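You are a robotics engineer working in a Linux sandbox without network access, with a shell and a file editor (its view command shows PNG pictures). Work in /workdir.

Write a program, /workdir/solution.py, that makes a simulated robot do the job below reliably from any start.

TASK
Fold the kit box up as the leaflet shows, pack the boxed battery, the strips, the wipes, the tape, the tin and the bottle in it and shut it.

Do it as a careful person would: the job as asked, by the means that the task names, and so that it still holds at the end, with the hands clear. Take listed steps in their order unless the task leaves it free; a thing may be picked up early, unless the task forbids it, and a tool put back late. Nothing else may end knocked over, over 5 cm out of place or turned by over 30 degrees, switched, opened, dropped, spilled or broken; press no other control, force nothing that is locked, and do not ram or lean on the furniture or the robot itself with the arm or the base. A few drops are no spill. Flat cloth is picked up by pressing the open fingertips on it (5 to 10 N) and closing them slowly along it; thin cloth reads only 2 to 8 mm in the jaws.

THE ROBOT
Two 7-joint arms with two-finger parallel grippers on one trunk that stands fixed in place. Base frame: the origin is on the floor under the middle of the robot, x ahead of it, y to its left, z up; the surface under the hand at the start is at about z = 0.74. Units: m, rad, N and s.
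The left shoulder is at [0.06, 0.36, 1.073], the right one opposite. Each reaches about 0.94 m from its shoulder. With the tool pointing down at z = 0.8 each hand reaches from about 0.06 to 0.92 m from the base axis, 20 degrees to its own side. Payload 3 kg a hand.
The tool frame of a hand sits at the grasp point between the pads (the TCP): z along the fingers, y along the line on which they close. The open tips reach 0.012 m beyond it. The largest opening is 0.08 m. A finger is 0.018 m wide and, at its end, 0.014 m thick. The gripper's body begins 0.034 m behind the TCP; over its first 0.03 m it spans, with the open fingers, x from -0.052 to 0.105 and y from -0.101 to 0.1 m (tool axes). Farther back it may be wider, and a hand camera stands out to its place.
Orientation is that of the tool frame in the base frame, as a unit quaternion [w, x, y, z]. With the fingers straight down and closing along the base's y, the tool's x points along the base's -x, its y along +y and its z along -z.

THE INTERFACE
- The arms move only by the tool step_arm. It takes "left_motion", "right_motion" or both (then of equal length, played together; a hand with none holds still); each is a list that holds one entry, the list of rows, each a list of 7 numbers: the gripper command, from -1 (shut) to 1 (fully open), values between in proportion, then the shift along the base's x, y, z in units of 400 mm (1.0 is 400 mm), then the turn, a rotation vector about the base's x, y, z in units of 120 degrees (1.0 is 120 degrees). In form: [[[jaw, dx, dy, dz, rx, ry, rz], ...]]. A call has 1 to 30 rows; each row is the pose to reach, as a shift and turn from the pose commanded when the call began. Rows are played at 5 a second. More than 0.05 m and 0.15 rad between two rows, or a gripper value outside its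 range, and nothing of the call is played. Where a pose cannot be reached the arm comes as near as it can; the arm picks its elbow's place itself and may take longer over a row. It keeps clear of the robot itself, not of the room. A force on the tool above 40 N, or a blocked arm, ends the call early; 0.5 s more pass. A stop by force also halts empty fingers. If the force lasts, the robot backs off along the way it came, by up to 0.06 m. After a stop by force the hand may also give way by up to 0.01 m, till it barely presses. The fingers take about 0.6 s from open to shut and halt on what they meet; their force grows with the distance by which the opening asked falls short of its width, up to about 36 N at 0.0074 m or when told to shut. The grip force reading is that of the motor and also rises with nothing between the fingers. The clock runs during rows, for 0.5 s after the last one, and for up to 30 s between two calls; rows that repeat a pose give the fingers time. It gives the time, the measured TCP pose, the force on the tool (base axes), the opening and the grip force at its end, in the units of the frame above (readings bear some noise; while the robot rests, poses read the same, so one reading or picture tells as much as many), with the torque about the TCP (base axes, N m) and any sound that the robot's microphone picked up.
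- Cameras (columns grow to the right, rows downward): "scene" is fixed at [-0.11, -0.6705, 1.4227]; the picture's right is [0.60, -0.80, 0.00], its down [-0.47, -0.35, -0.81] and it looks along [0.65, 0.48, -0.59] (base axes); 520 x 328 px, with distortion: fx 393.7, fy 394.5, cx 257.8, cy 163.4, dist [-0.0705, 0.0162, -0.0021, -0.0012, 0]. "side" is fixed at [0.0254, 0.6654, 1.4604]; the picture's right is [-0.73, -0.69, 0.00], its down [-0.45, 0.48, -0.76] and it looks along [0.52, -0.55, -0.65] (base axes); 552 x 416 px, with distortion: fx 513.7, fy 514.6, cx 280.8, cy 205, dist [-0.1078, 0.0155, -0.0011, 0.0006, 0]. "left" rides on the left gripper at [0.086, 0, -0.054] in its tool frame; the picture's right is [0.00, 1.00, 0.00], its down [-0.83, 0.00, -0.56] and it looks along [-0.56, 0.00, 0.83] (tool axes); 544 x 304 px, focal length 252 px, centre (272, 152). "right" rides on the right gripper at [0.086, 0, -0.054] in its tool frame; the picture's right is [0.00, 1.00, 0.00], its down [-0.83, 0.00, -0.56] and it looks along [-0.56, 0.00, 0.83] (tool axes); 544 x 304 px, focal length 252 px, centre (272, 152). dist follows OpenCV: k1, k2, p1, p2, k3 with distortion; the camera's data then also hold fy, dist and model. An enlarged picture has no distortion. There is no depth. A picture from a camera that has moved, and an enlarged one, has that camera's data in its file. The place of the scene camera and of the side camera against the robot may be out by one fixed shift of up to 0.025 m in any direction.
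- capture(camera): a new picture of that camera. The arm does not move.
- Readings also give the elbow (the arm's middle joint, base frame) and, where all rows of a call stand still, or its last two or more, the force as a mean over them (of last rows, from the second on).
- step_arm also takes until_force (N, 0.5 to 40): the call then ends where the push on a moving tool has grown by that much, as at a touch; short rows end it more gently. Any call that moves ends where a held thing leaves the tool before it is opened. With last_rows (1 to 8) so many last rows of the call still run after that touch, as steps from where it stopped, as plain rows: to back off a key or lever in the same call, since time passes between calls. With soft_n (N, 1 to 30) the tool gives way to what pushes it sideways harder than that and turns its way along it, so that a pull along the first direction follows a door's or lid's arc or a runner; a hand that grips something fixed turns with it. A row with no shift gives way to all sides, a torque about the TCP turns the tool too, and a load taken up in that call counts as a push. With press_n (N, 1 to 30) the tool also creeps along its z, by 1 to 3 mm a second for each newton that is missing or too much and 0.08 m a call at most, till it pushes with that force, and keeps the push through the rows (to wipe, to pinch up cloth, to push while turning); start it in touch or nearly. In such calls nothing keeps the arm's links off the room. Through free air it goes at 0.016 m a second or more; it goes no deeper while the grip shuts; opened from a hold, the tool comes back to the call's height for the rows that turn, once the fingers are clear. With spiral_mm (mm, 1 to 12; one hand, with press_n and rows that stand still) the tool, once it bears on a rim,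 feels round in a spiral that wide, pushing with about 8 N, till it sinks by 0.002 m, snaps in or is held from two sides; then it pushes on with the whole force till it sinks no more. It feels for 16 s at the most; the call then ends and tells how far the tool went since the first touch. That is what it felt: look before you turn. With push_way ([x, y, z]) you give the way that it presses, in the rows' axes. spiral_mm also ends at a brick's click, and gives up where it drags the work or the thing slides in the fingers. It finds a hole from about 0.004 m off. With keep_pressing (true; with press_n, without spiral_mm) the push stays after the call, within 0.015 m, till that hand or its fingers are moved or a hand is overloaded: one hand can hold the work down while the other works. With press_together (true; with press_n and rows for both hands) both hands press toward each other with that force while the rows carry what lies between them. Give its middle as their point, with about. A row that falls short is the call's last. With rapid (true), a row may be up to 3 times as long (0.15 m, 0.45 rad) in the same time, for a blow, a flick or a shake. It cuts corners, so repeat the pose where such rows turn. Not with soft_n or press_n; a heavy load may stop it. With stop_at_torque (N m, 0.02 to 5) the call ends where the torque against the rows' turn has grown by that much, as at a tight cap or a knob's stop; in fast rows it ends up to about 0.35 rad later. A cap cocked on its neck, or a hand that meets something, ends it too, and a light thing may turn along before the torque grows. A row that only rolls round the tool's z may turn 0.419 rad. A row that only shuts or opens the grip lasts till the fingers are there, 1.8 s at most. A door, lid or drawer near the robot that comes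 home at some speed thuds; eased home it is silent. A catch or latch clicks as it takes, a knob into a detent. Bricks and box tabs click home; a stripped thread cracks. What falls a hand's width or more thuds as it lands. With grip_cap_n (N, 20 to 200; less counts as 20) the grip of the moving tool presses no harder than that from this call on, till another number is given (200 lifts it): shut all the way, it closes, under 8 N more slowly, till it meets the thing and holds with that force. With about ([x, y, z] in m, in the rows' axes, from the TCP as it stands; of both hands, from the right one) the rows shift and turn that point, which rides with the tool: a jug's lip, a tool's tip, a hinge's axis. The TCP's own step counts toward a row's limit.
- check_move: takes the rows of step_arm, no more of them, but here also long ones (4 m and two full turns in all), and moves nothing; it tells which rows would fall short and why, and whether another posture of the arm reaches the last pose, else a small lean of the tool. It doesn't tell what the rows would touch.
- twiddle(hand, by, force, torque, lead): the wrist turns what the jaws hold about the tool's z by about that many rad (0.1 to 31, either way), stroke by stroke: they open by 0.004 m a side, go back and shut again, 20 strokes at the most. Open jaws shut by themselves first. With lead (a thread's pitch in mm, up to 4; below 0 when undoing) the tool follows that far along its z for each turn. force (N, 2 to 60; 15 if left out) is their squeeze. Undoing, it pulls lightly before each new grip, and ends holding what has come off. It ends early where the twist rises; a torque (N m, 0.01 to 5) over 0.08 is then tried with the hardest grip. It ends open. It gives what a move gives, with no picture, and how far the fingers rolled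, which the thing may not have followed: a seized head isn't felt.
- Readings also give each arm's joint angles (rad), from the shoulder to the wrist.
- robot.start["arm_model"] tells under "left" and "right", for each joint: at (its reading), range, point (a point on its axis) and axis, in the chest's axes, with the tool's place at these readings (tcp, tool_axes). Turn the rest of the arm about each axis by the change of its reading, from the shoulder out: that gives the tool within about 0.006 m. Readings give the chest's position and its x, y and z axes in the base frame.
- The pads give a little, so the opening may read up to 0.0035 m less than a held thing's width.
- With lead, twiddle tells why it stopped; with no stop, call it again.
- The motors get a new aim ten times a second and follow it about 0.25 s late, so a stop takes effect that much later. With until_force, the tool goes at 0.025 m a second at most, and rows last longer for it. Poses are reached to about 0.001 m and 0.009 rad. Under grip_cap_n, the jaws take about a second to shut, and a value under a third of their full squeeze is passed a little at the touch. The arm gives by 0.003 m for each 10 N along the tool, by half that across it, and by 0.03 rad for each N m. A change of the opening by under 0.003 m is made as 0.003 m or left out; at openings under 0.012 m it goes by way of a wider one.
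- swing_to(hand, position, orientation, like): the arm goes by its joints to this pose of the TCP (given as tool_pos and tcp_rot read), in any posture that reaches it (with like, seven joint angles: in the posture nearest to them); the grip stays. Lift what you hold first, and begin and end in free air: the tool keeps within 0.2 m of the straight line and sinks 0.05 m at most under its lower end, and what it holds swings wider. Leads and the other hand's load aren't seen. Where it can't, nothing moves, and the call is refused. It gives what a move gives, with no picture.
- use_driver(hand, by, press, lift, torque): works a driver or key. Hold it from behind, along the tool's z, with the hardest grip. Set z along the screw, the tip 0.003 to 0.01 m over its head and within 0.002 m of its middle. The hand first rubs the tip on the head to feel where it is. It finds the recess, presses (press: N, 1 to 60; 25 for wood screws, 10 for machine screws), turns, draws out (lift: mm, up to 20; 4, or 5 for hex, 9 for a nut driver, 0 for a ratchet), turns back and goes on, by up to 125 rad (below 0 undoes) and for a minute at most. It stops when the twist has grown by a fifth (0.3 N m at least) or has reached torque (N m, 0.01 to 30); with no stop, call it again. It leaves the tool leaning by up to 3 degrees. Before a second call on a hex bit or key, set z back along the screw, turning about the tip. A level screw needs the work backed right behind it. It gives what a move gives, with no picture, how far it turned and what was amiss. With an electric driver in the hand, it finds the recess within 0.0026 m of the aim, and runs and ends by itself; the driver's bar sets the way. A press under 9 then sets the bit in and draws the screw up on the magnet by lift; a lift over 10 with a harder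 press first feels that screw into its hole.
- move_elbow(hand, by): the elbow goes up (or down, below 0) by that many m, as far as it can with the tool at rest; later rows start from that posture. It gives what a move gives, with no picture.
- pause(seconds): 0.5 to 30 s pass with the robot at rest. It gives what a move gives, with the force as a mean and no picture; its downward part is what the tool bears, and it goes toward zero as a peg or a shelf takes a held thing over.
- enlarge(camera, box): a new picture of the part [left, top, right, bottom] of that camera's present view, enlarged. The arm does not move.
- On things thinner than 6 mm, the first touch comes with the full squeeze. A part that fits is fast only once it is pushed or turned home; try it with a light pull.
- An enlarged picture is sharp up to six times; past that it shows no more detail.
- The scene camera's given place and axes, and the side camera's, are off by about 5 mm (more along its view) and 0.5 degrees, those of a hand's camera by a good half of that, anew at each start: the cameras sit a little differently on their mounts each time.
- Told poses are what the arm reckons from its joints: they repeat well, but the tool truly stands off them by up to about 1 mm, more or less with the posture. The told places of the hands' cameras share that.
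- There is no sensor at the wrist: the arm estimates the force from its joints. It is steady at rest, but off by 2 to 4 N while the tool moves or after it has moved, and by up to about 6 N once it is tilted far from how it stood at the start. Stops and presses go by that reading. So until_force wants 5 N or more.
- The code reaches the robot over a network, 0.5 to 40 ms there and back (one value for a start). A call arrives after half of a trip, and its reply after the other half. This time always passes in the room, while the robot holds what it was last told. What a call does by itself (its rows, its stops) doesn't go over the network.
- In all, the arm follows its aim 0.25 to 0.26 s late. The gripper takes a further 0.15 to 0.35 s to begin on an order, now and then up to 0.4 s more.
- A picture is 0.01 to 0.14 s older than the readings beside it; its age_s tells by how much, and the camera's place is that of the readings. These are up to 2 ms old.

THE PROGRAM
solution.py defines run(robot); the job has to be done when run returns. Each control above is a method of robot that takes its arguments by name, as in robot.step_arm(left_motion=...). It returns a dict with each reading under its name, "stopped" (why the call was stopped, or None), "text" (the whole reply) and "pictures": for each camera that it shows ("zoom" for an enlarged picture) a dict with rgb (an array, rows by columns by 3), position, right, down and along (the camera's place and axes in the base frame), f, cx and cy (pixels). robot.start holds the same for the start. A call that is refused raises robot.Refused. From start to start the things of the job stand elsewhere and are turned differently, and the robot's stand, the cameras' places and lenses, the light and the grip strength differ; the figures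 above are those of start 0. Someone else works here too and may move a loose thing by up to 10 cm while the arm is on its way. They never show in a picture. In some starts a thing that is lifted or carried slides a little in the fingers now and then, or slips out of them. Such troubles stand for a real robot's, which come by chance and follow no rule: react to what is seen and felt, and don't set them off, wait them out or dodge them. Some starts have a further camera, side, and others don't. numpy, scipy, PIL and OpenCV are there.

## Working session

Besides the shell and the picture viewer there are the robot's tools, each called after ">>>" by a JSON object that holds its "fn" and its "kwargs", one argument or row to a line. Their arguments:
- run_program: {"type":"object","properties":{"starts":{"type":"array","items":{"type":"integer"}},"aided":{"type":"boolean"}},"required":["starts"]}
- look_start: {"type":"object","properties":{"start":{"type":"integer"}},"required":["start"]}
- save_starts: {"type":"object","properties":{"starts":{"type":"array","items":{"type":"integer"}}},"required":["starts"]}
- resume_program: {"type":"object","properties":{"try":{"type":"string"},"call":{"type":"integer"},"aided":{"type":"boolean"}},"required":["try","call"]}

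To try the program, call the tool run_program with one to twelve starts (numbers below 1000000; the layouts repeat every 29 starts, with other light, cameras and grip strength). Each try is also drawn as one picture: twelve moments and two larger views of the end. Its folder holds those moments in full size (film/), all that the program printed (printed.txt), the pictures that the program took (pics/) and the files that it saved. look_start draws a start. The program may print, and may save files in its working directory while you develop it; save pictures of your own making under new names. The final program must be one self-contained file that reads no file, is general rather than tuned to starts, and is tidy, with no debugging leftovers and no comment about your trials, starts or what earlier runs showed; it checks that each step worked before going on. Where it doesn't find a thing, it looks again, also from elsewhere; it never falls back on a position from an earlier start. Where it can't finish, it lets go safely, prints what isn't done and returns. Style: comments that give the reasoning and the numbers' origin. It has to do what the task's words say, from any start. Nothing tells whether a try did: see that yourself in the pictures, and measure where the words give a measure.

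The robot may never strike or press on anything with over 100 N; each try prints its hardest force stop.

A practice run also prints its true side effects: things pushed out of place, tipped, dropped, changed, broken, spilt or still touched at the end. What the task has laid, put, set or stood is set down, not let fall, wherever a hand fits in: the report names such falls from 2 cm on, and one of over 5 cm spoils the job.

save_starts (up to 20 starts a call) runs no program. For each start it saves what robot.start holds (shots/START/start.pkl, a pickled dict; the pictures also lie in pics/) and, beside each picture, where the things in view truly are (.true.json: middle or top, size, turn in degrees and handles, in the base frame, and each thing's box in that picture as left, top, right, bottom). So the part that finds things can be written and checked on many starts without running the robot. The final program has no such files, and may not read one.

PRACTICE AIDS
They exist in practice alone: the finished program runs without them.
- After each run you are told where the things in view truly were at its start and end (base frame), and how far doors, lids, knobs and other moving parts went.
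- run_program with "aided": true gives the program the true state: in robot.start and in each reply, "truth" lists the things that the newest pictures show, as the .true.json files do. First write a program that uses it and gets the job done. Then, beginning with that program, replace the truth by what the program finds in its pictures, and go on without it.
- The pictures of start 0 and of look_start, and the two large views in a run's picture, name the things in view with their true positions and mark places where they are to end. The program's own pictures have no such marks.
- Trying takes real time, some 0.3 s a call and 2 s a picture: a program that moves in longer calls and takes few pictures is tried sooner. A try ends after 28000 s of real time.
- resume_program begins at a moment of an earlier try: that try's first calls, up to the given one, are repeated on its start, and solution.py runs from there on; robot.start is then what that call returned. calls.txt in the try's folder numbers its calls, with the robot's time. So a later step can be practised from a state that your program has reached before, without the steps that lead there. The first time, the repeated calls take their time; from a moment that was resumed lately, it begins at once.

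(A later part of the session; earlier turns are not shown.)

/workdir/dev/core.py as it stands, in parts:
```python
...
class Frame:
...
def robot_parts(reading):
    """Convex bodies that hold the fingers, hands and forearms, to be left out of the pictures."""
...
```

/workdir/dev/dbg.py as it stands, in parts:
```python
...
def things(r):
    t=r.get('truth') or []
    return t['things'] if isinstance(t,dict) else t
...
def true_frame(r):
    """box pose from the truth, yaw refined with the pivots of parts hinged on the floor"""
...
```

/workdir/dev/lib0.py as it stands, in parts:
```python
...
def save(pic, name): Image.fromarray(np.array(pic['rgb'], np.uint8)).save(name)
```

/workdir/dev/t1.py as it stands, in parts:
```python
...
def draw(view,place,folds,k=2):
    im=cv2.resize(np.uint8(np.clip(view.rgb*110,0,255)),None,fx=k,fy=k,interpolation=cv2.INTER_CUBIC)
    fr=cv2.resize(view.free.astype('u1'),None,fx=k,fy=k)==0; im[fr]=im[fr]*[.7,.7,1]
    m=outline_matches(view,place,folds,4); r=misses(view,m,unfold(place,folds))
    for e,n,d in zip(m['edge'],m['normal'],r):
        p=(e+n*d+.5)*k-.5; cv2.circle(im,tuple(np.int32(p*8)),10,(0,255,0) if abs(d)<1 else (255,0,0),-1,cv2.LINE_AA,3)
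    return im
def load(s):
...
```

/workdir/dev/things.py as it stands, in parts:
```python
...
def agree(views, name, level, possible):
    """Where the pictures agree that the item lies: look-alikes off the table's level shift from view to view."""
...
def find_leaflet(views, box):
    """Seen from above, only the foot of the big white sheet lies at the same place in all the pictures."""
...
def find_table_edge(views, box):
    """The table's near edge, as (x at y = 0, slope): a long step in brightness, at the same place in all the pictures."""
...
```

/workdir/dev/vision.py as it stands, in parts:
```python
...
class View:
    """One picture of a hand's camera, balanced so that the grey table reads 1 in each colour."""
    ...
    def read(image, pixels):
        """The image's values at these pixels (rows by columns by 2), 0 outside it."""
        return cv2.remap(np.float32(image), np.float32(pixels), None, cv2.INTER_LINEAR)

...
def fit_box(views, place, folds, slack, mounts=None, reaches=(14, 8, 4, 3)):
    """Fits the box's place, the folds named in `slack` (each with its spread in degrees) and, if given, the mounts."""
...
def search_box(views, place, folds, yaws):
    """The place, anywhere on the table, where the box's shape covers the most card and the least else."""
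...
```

>>> {"fn": "run_program", "kwargs": {
  "starts": [60,61,82,71],
  "aided": true
}}

```text
start 60: the program ran to its end; ended at 12 s after 12 calls; force stops 0; side effects: none; picture: runs/050_start60/film.png
truly, at the start (base frame, m): kit box middle [0.479, -0.077, 0.741], turned 162.0 degrees; boxed battery middle [0.479, 0.267, 0.748], turned -157.0 degrees; kit box inside top [0.478, -0.078, 0.743], turned 162.0 degrees; strips middle [0.676, -0.276, 0.748], turned 69.0 degrees; wipes middle [0.599, 0.196, 0.749], turned -37.0 degrees; tape middle [0.763, -0.325, 0.75], turned 142.0 degrees; tin middle [0.589, 0.323, 0.749], turned -177.0 degrees; bottle middle [0.476, -0.521, 0.749], turned 172.0 degrees; kit box left back ear middle [0.568, -0.226, 0.741], turned to 0.0 degrees (shut 90.0, open 0.0); kit box left lid wing middle [0.524, -0.33, 0.741], turned to 0.0 degrees (shut 90.0, open 0.0); box leaflet middle [0.811, 0.031, 0.873], turned -93.0 degrees; kit box back wall middle [0.443, -0.185, 0.741], turned to -0.0 degrees (shut 90.0, open 0.0); kit box lid middle [0.409, -0.289, 0.741], turned to 0.0 degrees (shut 90.0, open 0.0); kit box left side middle [0.604, -0.118, 0.741], turned to 0.0 degrees (shut 90.0, open 0.0); kit box inner wall middle [0.532, 0.085, 0.741], turned to -0.0 degrees (shut 90.0, open 0.0); kit box wall top middle [0.523, 0.059, 0.741], turned to -0.0 degrees (shut 90.0, open 0.0)
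truly, at the end (base frame, m): kit box middle [0.479, -0.077, 0.741], turned 162.0 degrees; boxed battery middle [0.479, 0.267, 0.748], turned -157.0 degrees; kit box inside top [0.478, -0.078, 0.743], turned 162.0 degrees; strips middle [0.676, -0.276, 0.748], turned 69.0 degrees; wipes middle [0.599, 0.196, 0.749], turned -37.0 degrees; tape middle [0.763, -0.325, 0.75], turned 142.0 degrees; tin middle [0.589, 0.323, 0.749], turned -177.0 degrees; bottle middle [0.476, -0.521, 0.749], turned 172.0 degrees; box leaflet middle [0.811, 0.031, 0.873], turned -93.0 degrees; kit box left back ear middle [0.568, -0.226, 0.741], turned to 0.0 degrees (shut 90.0, open 0.0); kit box left lid wing middle [0.524, -0.33, 0.741], turned to 0.0 degrees (shut 90.0, open 0.0); kit box left side middle [0.604, -0.118, 0.741], turned to 0.0 degrees (shut 90.0, open 0.0)
truly, parts that move: kit box left back ear turns from 90 (shut) to 0 (open) degrees: 0 at the start, 0 to 0 on the way, 0 at the end; kit box left lid wing turns from 90 (shut) to 0 (open) degrees: 0 at the start, 0 to 0 on the way, 0 at the end; kit box back wall turns from 90 (shut) to 0 (open) degrees: -0 at the start, -0 to -0 on the way, -0 at the end; kit box lid turns from 90 (shut) to 0 (open) degrees: 0 at the start, 0 to 0 on the way, 0 at the end; kit box left side turns from 90 (shut) to 0 (open) degrees: 0 at the start, 0 to 0 on the way, 0 at the end; kit box inner wall turns from 90 (shut) to 0 (open) degrees: -0 at the start, -0 to -0 on the way, -0 at the end; kit box wall top turns from 90 (shut) to 0 (open) degrees: -0 at the start, -0 to -0 on the way, -0 at the end; kit box lid flap turns from 90 (shut) to 0 (open) degrees: 0 at the start, 0 to 0 on the way, 0 at the end

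start 61: the program ran to its end; ended at 12 s after 12 calls; force stops 0; side effects: none; picture: runs/050_start61/film.png
truly, at the start (base frame, m): kit box middle [0.602, 0.13, 0.741], turned 147.0 degrees; boxed battery middle [0.601, 0.416, 0.748], turned -96.0 degrees; kit box inside top [0.601, 0.129, 0.743], turned 147.0 degrees; strips middle [0.735, -0.381, 0.748], turned 11.0 degrees; wipes middle [0.689, 0.503, 0.749], turned -4.0 degrees; tape middle [0.646, -0.268, 0.75], turned 79.0 degrees; tin middle [0.724, 0.371, 0.749], turned 97.0 degrees; bottle middle [0.787, -0.267, 0.749], turned -139.0 degrees; kit box left lid wing middle [0.582, -0.126, 0.741], turned to 0.0 degrees (shut 90.0, open 0.0); kit box lid flap middle [0.425, -0.146, 0.741], turned to 0.0 degrees (shut 90.0, open 0.0); kit box lid middle [0.482, -0.058, 0.741], turned to -0.0 degrees (shut 90.0, open 0.0); kit box right front ear middle [0.553, 0.298, 0.741], turned to -0.0 degrees (shut 90.0, open 0.0); kit box left back ear middle [0.651, -0.037, 0.741], turned to 0.0 degrees (shut 90.0, open 0.0); kit box right side middle [0.491, 0.201, 0.741], turned to 0.0 degrees (shut 90.0, open 0.0); kit box back wall middle [0.54, 0.034, 0.741], turned to -0.0 degrees (shut 90.0, open 0.0); kit box front wall middle [0.664, 0.226, 0.741], turned to -0.0 degrees (shut 90.0, open 0.0)
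truly, at the end (base frame, m): kit box middle [0.602, 0.13, 0.741], turned 147.0 degrees; boxed battery middle [0.601, 0.416, 0.748], turned -96.0 degrees; kit box inside top [0.601, 0.129, 0.743], turned 147.0 degrees; strips middle [0.735, -0.381, 0.748], turned 11.0 degrees; wipes middle [0.689, 0.503, 0.749], turned -4.0 degrees; tape middle [0.646, -0.268, 0.75], turned 79.0 degrees; tin middle [0.724, 0.371, 0.749], turned 97.0 degrees; bottle middle [0.787, -0.267, 0.749], turned -139.0 degrees; kit box inner wall middle [0.694, 0.274, 0.741], turned to -0.0 degrees (shut 90.0, open 0.0); kit box wall top middle [0.679, 0.25, 0.741], turned to -0.0 degrees (shut 90.0, open 0.0); red battery carton middle [0.703, -0.56, 0.799], turned -90.0 degrees; blue battery carton middle [0.747, -0.56, 0.799], turned -90.0 degrees; kit box front wall middle [0.664, 0.226, 0.741], turned to -0.0 degrees (shut 90.0, open 0.0); kit box left front ear middle [0.775, 0.156, 0.741], turned to -0.0 degrees (shut 90.0, open 0.0); kit box right front ear middle [0.553, 0.298, 0.741], turned to -0.0 degrees (shut 90.0, open 0.0); blue battery carton middle [0.703, -0.63, 0.799], turned -90.0 degrees
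truly, parts that move: kit box left lid wing turns from 90 (shut) to 0 (open) degrees: 0 at the start, 0 to 0 on the way, 0 at the end; kit box lid flap turns from 90 (shut) to 0 (open) degrees: 0 at the start, 0 to 0 on the way, 0 at the end; kit box lid turns from 90 (shut) to 0 (open) degrees: -0 at the start, -0 to -0 on the way, -0 at the end; kit box right front ear turns from 90 (shut) to 0 (open) degrees: -0 at the start, -0 to -0 on the way, -0 at the end; kit box left back ear turns from 90 (shut) to 0 (open) degrees: 0 at the start, 0 to 0 on the way, 0 at the end; kit box right side turns from 90 (shut) to 0 (open) degrees: 0 at the start, 0 to 0 on the way, 0 at the end; kit box back wall turns from 90 (shut) to 0 (open) degrees: -0 at the start, -0 to -0 on the way, -0 at the end; kit box front wall turns from 90 (shut) to 0 (open) degrees: -0 at the start, -0 to -0 on the way, -0 at the end

start 82: the program ran to its end; ended at 12 s after 12 calls; force stops 0; side effects: none; picture: runs/050_start82/film.png
truly, at the start (base frame, m): kit box middle [0.54, -0.055, 0.741], turned 178.0 degrees; boxed battery middle [0.885, 0.107, 0.748], turned 117.0 degrees; kit box inside top [0.54, -0.057, 0.743], turned 178.0 degrees; strips middle [0.638, -0.566, 0.748], turned -31.0 degrees; wipes middle [0.61, 0.209, 0.749], turned 32.0 degrees; tape middle [0.536, -0.47, 0.75], turned 71.0 degrees; tin middle [0.479, 0.349, 0.749], turned 94.0 degrees; bottle middle [0.418, -0.393, 0.749], turned -64.0 degrees; kit box lid flap middle [0.526, -0.383, 0.741], turned to 0.0 degrees (shut 90.0, open 0.0); kit box inner wall middle [0.547, 0.115, 0.741], turned to -0.0 degrees (shut 90.0, open 0.0); kit box wall top middle [0.546, 0.087, 0.741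], turned to -0.0 degrees (shut 90.0, open 0.0); kit box front wall middle [0.545, 0.059, 0.741], turned to -0.0 degrees (shut 90.0, open 0.0); kit box lid middle [0.531, -0.278, 0.741], turned to 0.0 degrees (shut 90.0, open 0.0); kit box right front ear middle [0.413, 0.065, 0.741], turned to -0.0 degrees (shut 90.0, open 0.0); kit box left front ear middle [0.676, 0.054, 0.741], turned to -0.0 degrees (shut 90.0, open 0.0); kit box left lid wing middle [0.652, -0.287, 0.741], turned to 0.0 degrees (shut 90.0, open 0.0)
truly, at the end (base frame, m): kit box middle [0.54, -0.055, 0.741], turned 178.0 degrees; boxed battery middle [0.885, 0.107, 0.748], turned 117.0 degrees; kit box inside top [0.54, -0.057, 0.743], turned 178.0 degrees; strips middle [0.638, -0.566, 0.748], turned -31.0 degrees; wipes middle [0.61, 0.209, 0.749], turned 32.0 degrees; tape middle [0.536, -0.47, 0.75], turned 71.0 degrees; tin middle [0.479, 0.349, 0.749], turned 94.0 degrees; bottle middle [0.418, -0.393, 0.749], turned -64.0 degrees; box leaflet middle [0.867, -0.224, 0.873], turned -106.0 degrees; kit box left lid wing middle [0.652, -0.287, 0.741], turned to 0.0 degrees (shut 90.0, open 0.0); kit box left back ear middle [0.667, -0.174, 0.741], turned to 0.0 degrees (shut 90.0, open 0.0); kit box lid flap middle [0.526, -0.383, 0.741], turned to 0.0 degrees (shut 90.0, open 0.0); kit box lid middle [0.531, -0.278, 0.741], turned to 0.0 degrees (shut 90.0, open 0.0); kit box left front ear middle [0.676, 0.054, 0.741], turned to -0.0 degrees (shut 90.0, open 0.0); kit box inner wall middle [0.547, 0.115, 0.741], turned to -0.0 degrees (shut 90.0, open 0.0); kit box back wall middle [0.535, -0.17, 0.741], turned to -0.0 degrees (shut 90.0, open 0.0)
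truly, parts that move: kit box lid flap turns from 90 (shut) to 0 (open) degrees: 0 at the start, 0 to 0 on the way, 0 at the end; kit box inner wall turns from 90 (shut) to 0 (open) degrees: -0 at the start, -0 to -0 on the way, -0 at the end; kit box wall top turns from 90 (shut) to 0 (open) degrees: -0 at the start, -0 to -0 on the way, -0 at the end; kit box front wall turns from 90 (shut) to 0 (open) degrees: -0 at the start, -0 to -0 on the way, -0 at the end; kit box lid turns from 90 (shut) to 0 (open) degrees: 0 at the start, 0 to 0 on the way, 0 at the end; kit box right front ear turns from 90 (shut) to 0 (open) degrees: -0 at the start, -0 to -0 on the way, -0 at the end; kit box left front ear turns from 90 (shut) to 0 (open) degrees: -0 at the start, -0 to -0 on the way, -0 at the end; kit box left lid wing turns from 90 (shut) to 0 (open) degrees: 0 at the start, 0 to 0 on the way, 0 at the end

start 71: the program ran to its end; ended at 12 s after 12 calls; force stops 0; side effects: none; picture: runs/050_start71/film.png
truly, at the start (base frame, m): kit box middle [0.539, 0.025, 0.741], turned -157.0 degrees; boxed battery middle [0.667, 0.312, 0.748], turned -70.0 degrees; kit box inside top [0.54, 0.023, 0.743], turned -157.0 degrees; strips middle [0.841, -0.237, 0.748], turned -173.0 degrees; wipes middle [0.487, 0.377, 0.749], turned -10.0 degrees; tape middle [0.461, -0.293, 0.75], turned -123.0 degrees; tin middle [0.527, 0.474, 0.749], turned 70.0 degrees; bottle middle [0.609, -0.38, 0.749], turned 107.0 degrees; kit box lid middle [0.628, -0.18, 0.741], turned to 0.0 degrees (shut 90.0, open 0.0); kit box right lid wing middle [0.517, -0.231, 0.741], turned to 0.0 degrees (shut 90.0, open 0.0); kit box lid flap middle [0.669, -0.276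, 0.741], turned to 0.0 degrees (shut 90.0, open 0.0); kit box back wall middle [0.585, -0.08, 0.741], turned to -0.0 degrees (shut 90.0, open 0.0); kit box right back ear middle [0.464, -0.132, 0.741], turned to 0.0 degrees (shut 90.0, open 0.0); kit box left lid wing middle [0.741, -0.135, 0.741], turned to 0.0 degrees (shut 90.0, open 0.0); kit box left back ear middle [0.705, -0.028, 0.741], turned to 0.0 degrees (shut 90.0, open 0.0); kit box left front ear middle [0.615, 0.182, 0.741], turned to -0.0 degrees (shut 90.0, open 0.0)
truly, at the end (base frame, m): kit box middle [0.539, 0.025, 0.741], turned -157.0 degrees; boxed battery middle [0.667, 0.312, 0.748], turned -70.0 degrees; kit box inside top [0.54, 0.023, 0.743], turned -157.0 degrees; strips middle [0.841, -0.237, 0.748], turned -173.0 degrees; wipes middle [0.487, 0.377, 0.749], turned -10.0 degrees; tape middle [0.461, -0.293, 0.75], turned -123.0 degrees; tin middle [0.527, 0.474, 0.749], turned 70.0 degrees; bottle middle [0.609, -0.38, 0.749], turned 107.0 degrees; kit box lid flap middle [0.669, -0.276, 0.741], turned to 0.0 degrees (shut 90.0, open 0.0); kit box left front ear middle [0.615, 0.182, 0.741], turned to -0.0 degrees (shut 90.0, open 0.0); blue battery carton middle [0.697, -0.61, 0.799], turned -90.0 degrees; box leaflet middle [0.901, 0.079, 0.873], turned -76.0 degrees; red battery carton middle [0.653, -0.61, 0.799], turned -90.0 degrees; kit box lid middle [0.628, -0.18, 0.741], turned to 0.0 degrees (shut 90.0, open 0.0); kit box left lid wing middle [0.741, -0.135, 0.741], turned to 0.0 degrees (shut 90.0, open 0.0); kit box left side middle [0.66, 0.077, 0.741], turned to 0.0 degrees (shut 90.0, open 0.0)
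truly, parts that move: kit box lid turns from 90 (shut) to 0 (open) degrees: 0 at the start, 0 to 0 on the way, 0 at the end; kit box right lid wing turns from 90 (shut) to 0 (open) degrees: 0 at the start, 0 to 0 on the way, 0 at the end; kit box lid flap turns from 90 (shut) to 0 (open) degrees: 0 at the start, 0 to 0 on the way, 0 at the end; kit box back wall turns from 90 (shut) to 0 (open) degrees: -0 at the start, -0 to -0 on the way, -0 at the end; kit box right back ear turns from 90 (shut) to 0 (open) degrees: 0 at the start, 0 to 0 on the way, 0 at the end; kit box left lid wing turns from 90 (shut) to 0 (open) degrees: 0 at the start, 0 to 0 on the way, 0 at the end; kit box left back ear turns from 90 (shut) to 0 (open) degrees: 0 at the start, 0 to 0 on the way, 0 at the end; kit box left front ear turns from 90 (shut) to 0 (open) degrees: -0 at the start, -0 to -0 on the way, -0 at the end
```

```bash
cd /workdir && cat runs/050_start60/log.txt; cat > dev/t7.py <<'E'
exec(open('/workdir/dev/t1.py').read().split("if __name__")[0])
import glob
def survey(path):
    D=pickle.load(open(path,'rb')); views=[View(c,h,np.zeros(6),robot_parts(r)) for c,h,r in D]
    p=search_box(views[2:6:1],Frame(500,0,0),{},range(0,360,6)); f=fit_box(views[2:6],p,{},{}); m={'left':np.zeros(6),'right':np.zeros(6)}; f=fit_box(views,f.place,{},{},m,(8,4,3,3))
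    T={x['name']:x for _,_,r in D for x in things(r)}
    L=find_leaflet(views,f.place); e=find_table_edge(views[2:],f.place)
    items={n:agree(views,n,740,lambda p:p[0]>e[0] and L.gap(p)>10) for n in ITEMS}
    return views,f,T,L,e,items
NAMES={'battery':'boxed battery'}
if __name__=='__main__':
  for path in sorted(glob.glob('/workdir/runs/050*/views.pkl')):
    t0=time.time(); views,f,T,L,e,items=survey(path); B=true_frame({'truth':list(T.values())})
    print(path[18:26],np.round([*(f.place.origin-B.origin)[:2],(f.place.yaw-B.yaw+180)%360-180],1),'edge',np.round(e,2),'leaflet',np.round(L.middle[:2]),round(L.half),' '.join(f"{n}:"+('none' if sp is None else '%.2f/%.1f'%(sp.score,np.hypot(*(sp.middle-np.array(T[NAMES.get(n,n)]['centre'])*1000)[:2]))) for n,sp in items.items()),'%.1fs'%(time.time()-t0))
    if '82' in path: Image.fromarray(np.vstack([np.hstack([draw(w,f.place,{},1) for w in views[i:i+2]]) for i in (2,6,8)])).save('/workdir/tmp/t.png')
E
python3 dev/t7.py
```

```text
 2.8 [0.202, -0.572, 0.056, 2.412, 0.08, 1.504, 0.234] [0.089, -0.606, 0.063, 2.435, 0.059, 1.515, 0.122]
 4.9 [0.202, -0.571, 0.056, 2.412, 0.08, 1.506, 0.234] [0.087, -0.606, 0.063, 2.435, 0.061, 1.515, 0.127]
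 8.4 [0.445, -0.152, -0.051, 2.22, -0.01, 1.075, -1.171] [0.361, -0.216, -0.084, 2.286, -0.019, 1.07, -1.279]
 12.1 [0.258, 0.216, -0.155, 1.812, -0.101, 0.883, -2.627] [0.213, 0.206, -0.192, 1.826, -0.073, 0.873, -2.719]
start60/ [0.5 0.4 0.1] edge [330.  -0.] leaflet [717.  22.] 228 battery:0.93/1.2 strips:0.89/1.8 wipes:0.92/0.6 tape:0.92/2.5 tin:0.88/2.1 bottle:0.93/2.9 2.1s
start61/ [-1.   0.   0.1] edge [430.  -0.] leaflet [872.  18.] 220 battery:0.92/2.2 strips:0.90/4.1 wipes:0.90/1.7 tape:0.94/2.9 tin:0.85/3.5 bottle:0.94/2.5 2.3s
start71/ [ 0.5 -0.8  0. ] edge [380.  -0.] leaflet [811.  56.] 221 battery:0.94/1.1 strips:0.92/1.5 wipes:0.86/3.9 tape:0.92/1.5 tin:0.88/1.7 bottle:0.94/2.3 2.3s
start82/ [-1.1 -1.3 -0.1] edge [376.  -0.] leaflet [ 779. -194.] 231 battery:0.94/2.7 strips:0.92/0.5 wipes:0.91/0.6 tape:0.93/1.0 tin:0.89/1.3 bottle:0.93/1.6 2.1s
```

View /workdir/tmp/t.png

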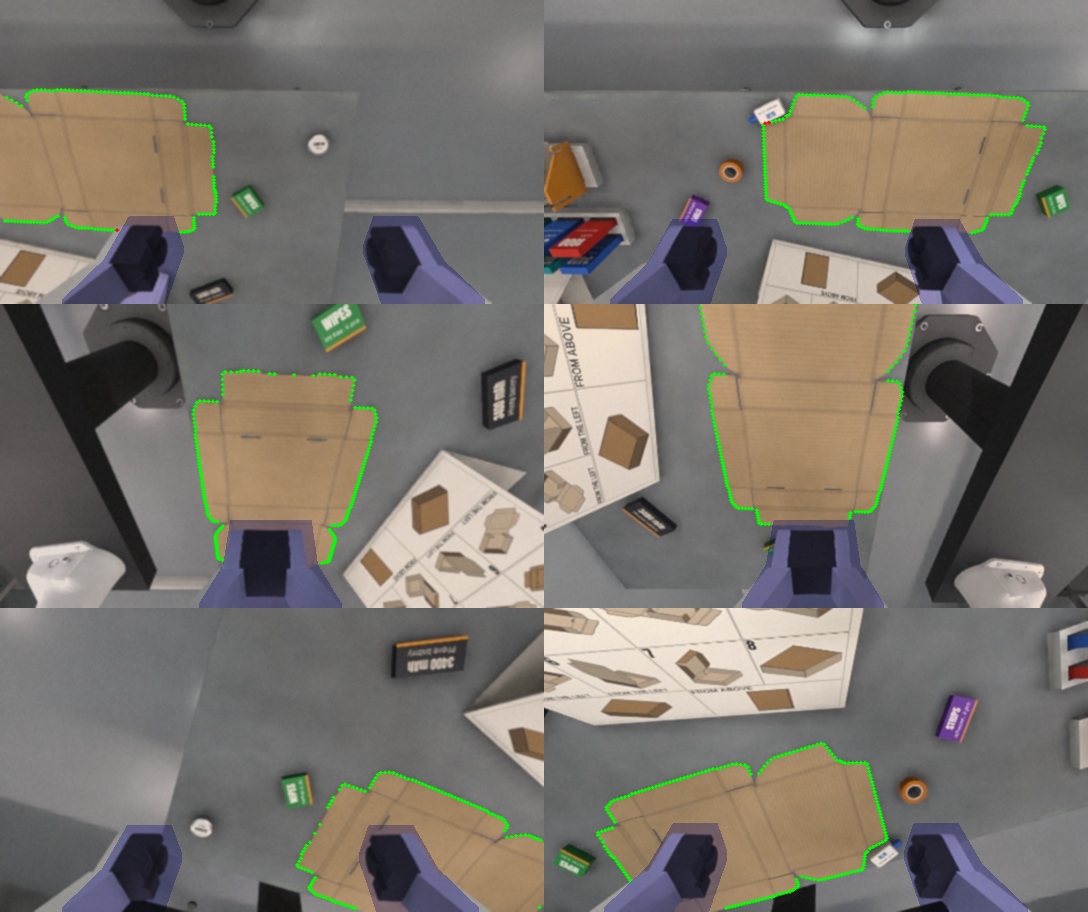

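```bash
cd /workdir && ls runs/018_start16 | head -20; for r in 018 035 044 045 048; do f=$(ls runs/${r}_start16/*.py 2>/dev/null | head -1); echo "== $r $f"; [ -n "$f" ] && sed -n '/^def body/,$p' $f | cut -c1-220; done; grep -n "fold_ear\|\.hold(" dev/x*.py | cut -c1-200 | head -20
```

```text
calls.txt
film
film.png
log.txt
pics
printed.txt
s.png
solution.py
states.pkl
== 018 runs/018_start16/solution.py
def body(j):
    j.locate(); F,B=j.F,j.B
    snap(j,[0,0,20]); j.drag(B,Frame(530,30,180)); j.locate()
    j.hold(B,0,55,attitude(0,12,90)); j.locate()
    snap(j,[100,0,20]); show(j,'held',B)
    j.fold_flat(F,[106.5,-65],0,50,attitude(-90),140)
    j.locate()
    j.fold_flat(F,[-106.5,-65],180,50,attitude(-90),140)
    snap(j,[0,0,20]); show(j,'sides',F,B)
    j.over(F,[0,-200,110],attitude(0))
    j.hold(B,0,215,attitude(0,10,90)); j.locate()
    snap(j,[0,0,20],'side'); show(j,'held lid',F,B)
    for su in(1,-1):
        j.fold_ear(F,su,-1); j.locate()
    j.hold(F,0,-170,attitude(0,10,-90)); j.locate()
    snap(j,[0,0,20]); show(j,'held front',F,B)
    for su in(1,-1):
        j.fold_ear(B,su,1); j.locate()
    snap(j,[0,0,20]); show(j,'ears',F,B);snap(j,[0,0,20],'side'); show(j,'ears',F,B)
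def run(robot): harness(robot,Job,body)
== 035 runs/035_start16/solution.py
def body(j):
    F,B=j.F,j.B
    j.latch(F,B)
    j.over(B,[0,360,110],attitude(90))
    snap(j,[0,100,30],'scene',250); j.locate(); show(j,'front done',F,B)
    j.hold(F,0,215,attitude(-90,22,-90))
    snap(j,[0,260,20],'side',150); j.locate(); show(j,'held',F,B)
    j.fold_flat(B,F,[0,307],90,41,attitude(90),168)
    assert tr(j.robot.reply)['flap']>60
    j.over(B,[130,300,110],attitude(90))
    j.hold(F,-25,165,attitude(0,12,-90))
    snap(j,[0,260,20],'side',150); j.locate(); show(j,'held',F,B)
    j.fold_flat(B,F,[102,272],0,41,attitude(90),168)
    assert tr(j.robot.reply).get('Rwing',99)>60
    j.over(B,[-130,300,110],attitude(90))
    j.hold(F,25,165,attitude(0,12,-90))
    snap(j,[0,260,20],'side',150); j.locate(); show(j,'held',F,B)
    j.fold_flat(B,F,[-102,272],180,41,attitude(90),168)
    j.lift(B)
    j.hold(F,0,0,attitude(0))
    snap(j,[0,260,20],'side',150); j.locate(); show(j,'held',F,B)
def run(robot): harness(robot,Job,body,('029_start16',131))
== 044 runs/044_start16/solution.py
def body(j):
    F,B=j.F,j.B; arms=j.arms
    j.hold(F,0,195,attitude(-90,25,-90),push=30)
    snap(j,[0,260,20],'side',150); j.locate(); show(j,'held',F,B)
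    j.fold_flat(B,F,[0,307],90,41,attitude(90),132,push=22)
    assert tr(j.robot.reply)['flap']>60
    j.lift(B)
    j.hold(F,-50,222,attitude(-90,22,-90),push=25)
    snap(j,[0,260,20],'side',150); j.locate(); show(j,'held',F,B)
    j.fold_flat(B,F,[102,274],0,41,attitude(90),163,push=15,aside=[0,-24,0])
    j.lift(B)
    j.hold(F,50,222,attitude(-90,22,-90),push=25)
    j.over(B,[-130,300,110],attitude(90))
    snap(j,[0,260,20],'side',150); j.locate(); show(j,'held',F,B)
    j.fold_flat(B,F,[-102,274],180,41,attitude(90),166,push=15,aside=[0,-24,0])
    j.lift(B)
    j.lift(F)
    j.over(F,[0,-85,110],attitude(0))
    snap(j,[0,115,20],'scene',200); j.locate(); show(j,'wings done',F,B)
    j.hold_front(F)
    j.raise_lid(B)
    t=tr(j.robot.reply); assert t['lid']>-5
    p,R=j.box.unpose(j.lid_pose(8,6))
    j.over(B,p+[0,25,0],R,0,height=200)
    for s in (14,25,35,45,60,75,88):
        assert arms.move(B,j.lid_pose(s-8,8),step=12); show(j,f'slope {s}',B)
    arms.move(B,j.lid_pose(90,12),step=8); show(j,'up',B)
    snap(j,[60,60,80],'scene',200); show(j,'up',B)
    assert tr(j.robot.reply)['back']>70
    arms.move(B,*[j.lid_pose(s-8,8) for s in (88,75,60,48)],step=20)
    p,R=j.tip(B); arms.move(B,j.box.pose(p+[0,40,0],R)); j.over(B,[60,380,260],attitude(0),height=260)
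    arms.move(F,opening=50); j.lift(F,130)
    snap(j,[60,60,80],'scene',200); j.locate(); show(j,'back up',F,B)
    j.pack(F,480,324,20,48,-40,-26,0)
    j.pack(B,586,-398,163,40,-5,40,-90)
    j.pack(F,604,345,-67,46,50,5,0)
    snap(j,[0,0,20],'scene',200); j.locate(); show(j,'half',F,B)
    j.pack(B,477,-376,90,44,53,-47,-90)
    j.pack(F,770,323,0,40,54,54,-90)
    j.pack(B,746,-332,89,30,-60,40,-90)
    j.over(F,[0,-200,220],attitude(-90))
    snap(j,[0,0,20],'left',200); j.locate(); show(j,'packed',F,B)
    for x in things(j.robot.reply):
        if not x['name'].startswith('kit'): log(x['name'],j.box.local(np.array(x['centre'])*1000).round(),x['yaw'],x['tilt'])
def run(robot): harness(robot,Job,body,('035_start16',144))
== 045 runs/045_start16/solution.py
def body(j):
    F,B=j.F,j.B; arms=j.arms
    arms.move(B,*[j.lid_pose(s-8,8) for s in (88,75,60,48)],step=20)
    p,R=j.tip(B); arms.move(B,j.box.pose(p+[0,40,0],R)); j.over(B,[60,380,260],attitude(0),height=260)
    arms.move(F,opening=50); j.lift(F,130)
    snap(j,[60,60,80],'side',200); j.locate(); show(j,'back up',F,B)
    j.pack(F,480,324,20,48,-40,-26,0)
    j.pack(B,586,-398,163,40,-5,40,-90)
    j.pack(F,604,345,-67,46,50,5,0)
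    snap(j,[0,0,20],'scene',200); j.locate(); show(j,'half',F,B)
    j.pack(B,477,-376,90,44,53,-47,-90)
    j.pack(F,770,323,0,40,54,54,-90)
    j.pack(B,746,-332,89,30,-60,40,-90)
    j.over(F,[0,-100,220],attitude(-90))
    snap(j,[0,0,20],'left',200); j.locate(); show(j,'packed',F,B)
    for x in things(j.robot.reply):
        if not x['name'].startswith('kit'): log(x['name'],j.box.local(np.array(x['centre'])*1000).round(),x['yaw'],x['tilt'])
def run(robot): harness(robot,Job,body,('044_start16',232))
== 048 runs/048_start16/solution.py
def body(j):
    PREC[0]=1
    j.shut()
def run(robot): harness(robot,Job,body,('045_start16',329))
```

```bash
cd /workdir && cut -c1-150 runs/018_start16/log.txt | head -60
```

```text
   #5 STOP touch
#7 dragged: t=8 r(58.2,27.8,3.3) F(-8,3,9) op80 B=581,16,741,180,0 
#13 held: t=14 r(-0.6,54.7,3.5) F(8,5,23) op0 B=580,16,741,180,0 
   #16 STOP touch
#17 down: t=21 l(172.1,-64.8,0.3) F(1,-2,3) op0 B=580,17,741,180,0 
#18 preload: t=24 l(168.2,-64.9,0.7) F(13,-2,6) op0 B=581,17,741,180,0 
#19 lifted: t=29 l(156.9,-67.0,25.9) F(12,-6,0) op0 B=584,17,741,179,0 Rs=30
#19 shift [101.47636049 -65.           0.        ]: t=29 B=584,17,741,179,0 Rs=30
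#21 again: t=32 l(167.3,-64.7,1.6) F(-1,0,1) op0 B=584,17,741,179,0 Rs=10
#22 60: t=36 l(146.3,-64.4,32.0) F(5,1,-3) op0 B=585,17,741,179,0 Rs=50
#23 folded: t=38 l(87.3,-63.5,28.1) F(8,0,7) op0 B=585,17,741,179,0 RFe=-3 Rs=137 RBe=-3
#25 released: t=46 l(138.1,-64.4,37.0) F(-1,-1,0) op0 B=585,17,741,179,0 Rs=80
   #28 STOP touch
#29 down: t=52 l(-173.0,-64.6,0.5) F(-2,-2,1) op0 B=585,17,741,179,0 Rs=80
#30 preload: t=54 l(-168.0,-65.7,2.4) F(-11,-1,-1) op0 B=584,17,741,179,0 Ls=2 Rs=80
#31 lifted: t=60 l(-156.0,-67.5,28.8) F(-11,-3,1) op0 B=583,17,741,180,0 Ls=36 Rs=80
#31 shift [-100.55036225  -65.            0.        ]: t=60 B=583,17,741,180,0 Ls=36 Rs=80
#33 again: t=62 l(-166.0,-64.5,1.9) F(-1,1,2) op0 B=583,17,741,180,0 Ls=10 Rs=80
#34 60: t=66 l(-147.6,-64.6,32.3) F(-6,1,-2) op0 B=583,17,741,180,0 Ls=52 Rs=80
#35 folded: t=68 l(-88.9,-63.9,30.8) F(-5,1,6) op0 B=583,17,741,180,0 Ls=135 Rs=80
#37 released: t=76 l(-138.6,-65.4,37.2) F(0,-1,-0) op0 B=583,18,741,180,0 Ls=80 Rs=80
#38 sides: t=76 l(-138.6,-65.4,37.2) F(0,-1,-0) op0 r(1.0,54.3,3.7) F(3,2,26) op0 B=583,18,741,180,0 Ls=80 Rs=80
   #43 STOP touch
#46 held lid: t=86 l(-6.5,-199.7,110.1) F(0,1,-1) op0 r(0.9,215.5,3.2) F(8,1,24) op0 B=582,17,741,180,0 
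#49 pinched: t=94 l(109.4,-123.2,32.8) F(-1,-0,2) op3 B=582,17,742,180,0 
#51 ear: t=98 l(88.6,-54.2,34.4) F(-1,-8,2) op3 B=582,17,742,180,0 RFe=147 Rs=85
#55 ear released: t=110 l(74.7,-85.7,84.3) F(-1,0,-0) op30 B=582,17,741,180,0 RFe=87 Rs=80
#58 pinched: t=117 l(-108.6,-123.3,32.6) F(-1,-0,2) op3 B=582,17,742,180,0 
#60 ear: t=122 l(-89.3,-53.5,34.4) F(3,-6,4) op3 B=582,17,741,180,0 LFe=148 Ls=85
#64 ear released: t=133 l(-73.6,-85.8,83.2) F(-1,-0,1) op30 B=582,17,741,180,0 LFe=87 Ls=80
   #67 STOP touch
#69 held front: t=139 l(-0.1,-170.2,3.5) F(12,-4,24) op0 r(-0.5,215.0,3.5) F(4,2,25) op0 B=582,17,742,180,0 RFe=87 LFe=87
#72 pinched: t=147 r(108.3,124.2,32.6) F(-0,2,-1) op3 B=582,17,742,180,0 RFe=87 LFe=87
#74 ear: t=152 r(88.4,52.3,34.0) F(-2,-4,-1) op3 B=582,17,742,180,0 RBe=148 Rs=85 RFe=87 LFe=87
#78 ear released: t=163 r(74.5,86.6,83.6) F(-2,1,-2) op30 B=582,17,742,180,0 RBe=87 Rs=81 RFe=87 LFe=87
#81 pinched: t=170 r(-109.4,124.3,32.5) F(-1,0,2) op3 B=582,17,742,180,0 LFe=87 RFe=87
#83 ear: t=175 r(-89.5,52.5,34.5) F(1,-2,0) op3 B=583,17,741,180,0 LBe=148 Ls=85 LFe=87 RFe=87
#87 ear released: t=186 r(-74.6,86.1,83.9) F(-1,1,-2) op30 B=583,17,742,180,0 LBe=87 Ls=80 LFe=87 RFe=87
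#88 ears: t=186 l(-0.5,-169.6,3.6) F(7,-1,22) op0 r(-73.6,86.1,83.9) F(-1,1,-2) op30 B=583,17,742,180,0 LBe=87 Ls=80 LFe=87 RFe=87
#89 ears: t=186 l(-0.5,-169.6,3.6) F(7,-1,22) op0 r(-73.6,86.1,83.9) F(-1,1,-2) op30 B=583,17,742,180,0 LBe=87 Ls=80 LFe=87 RFe=87
```

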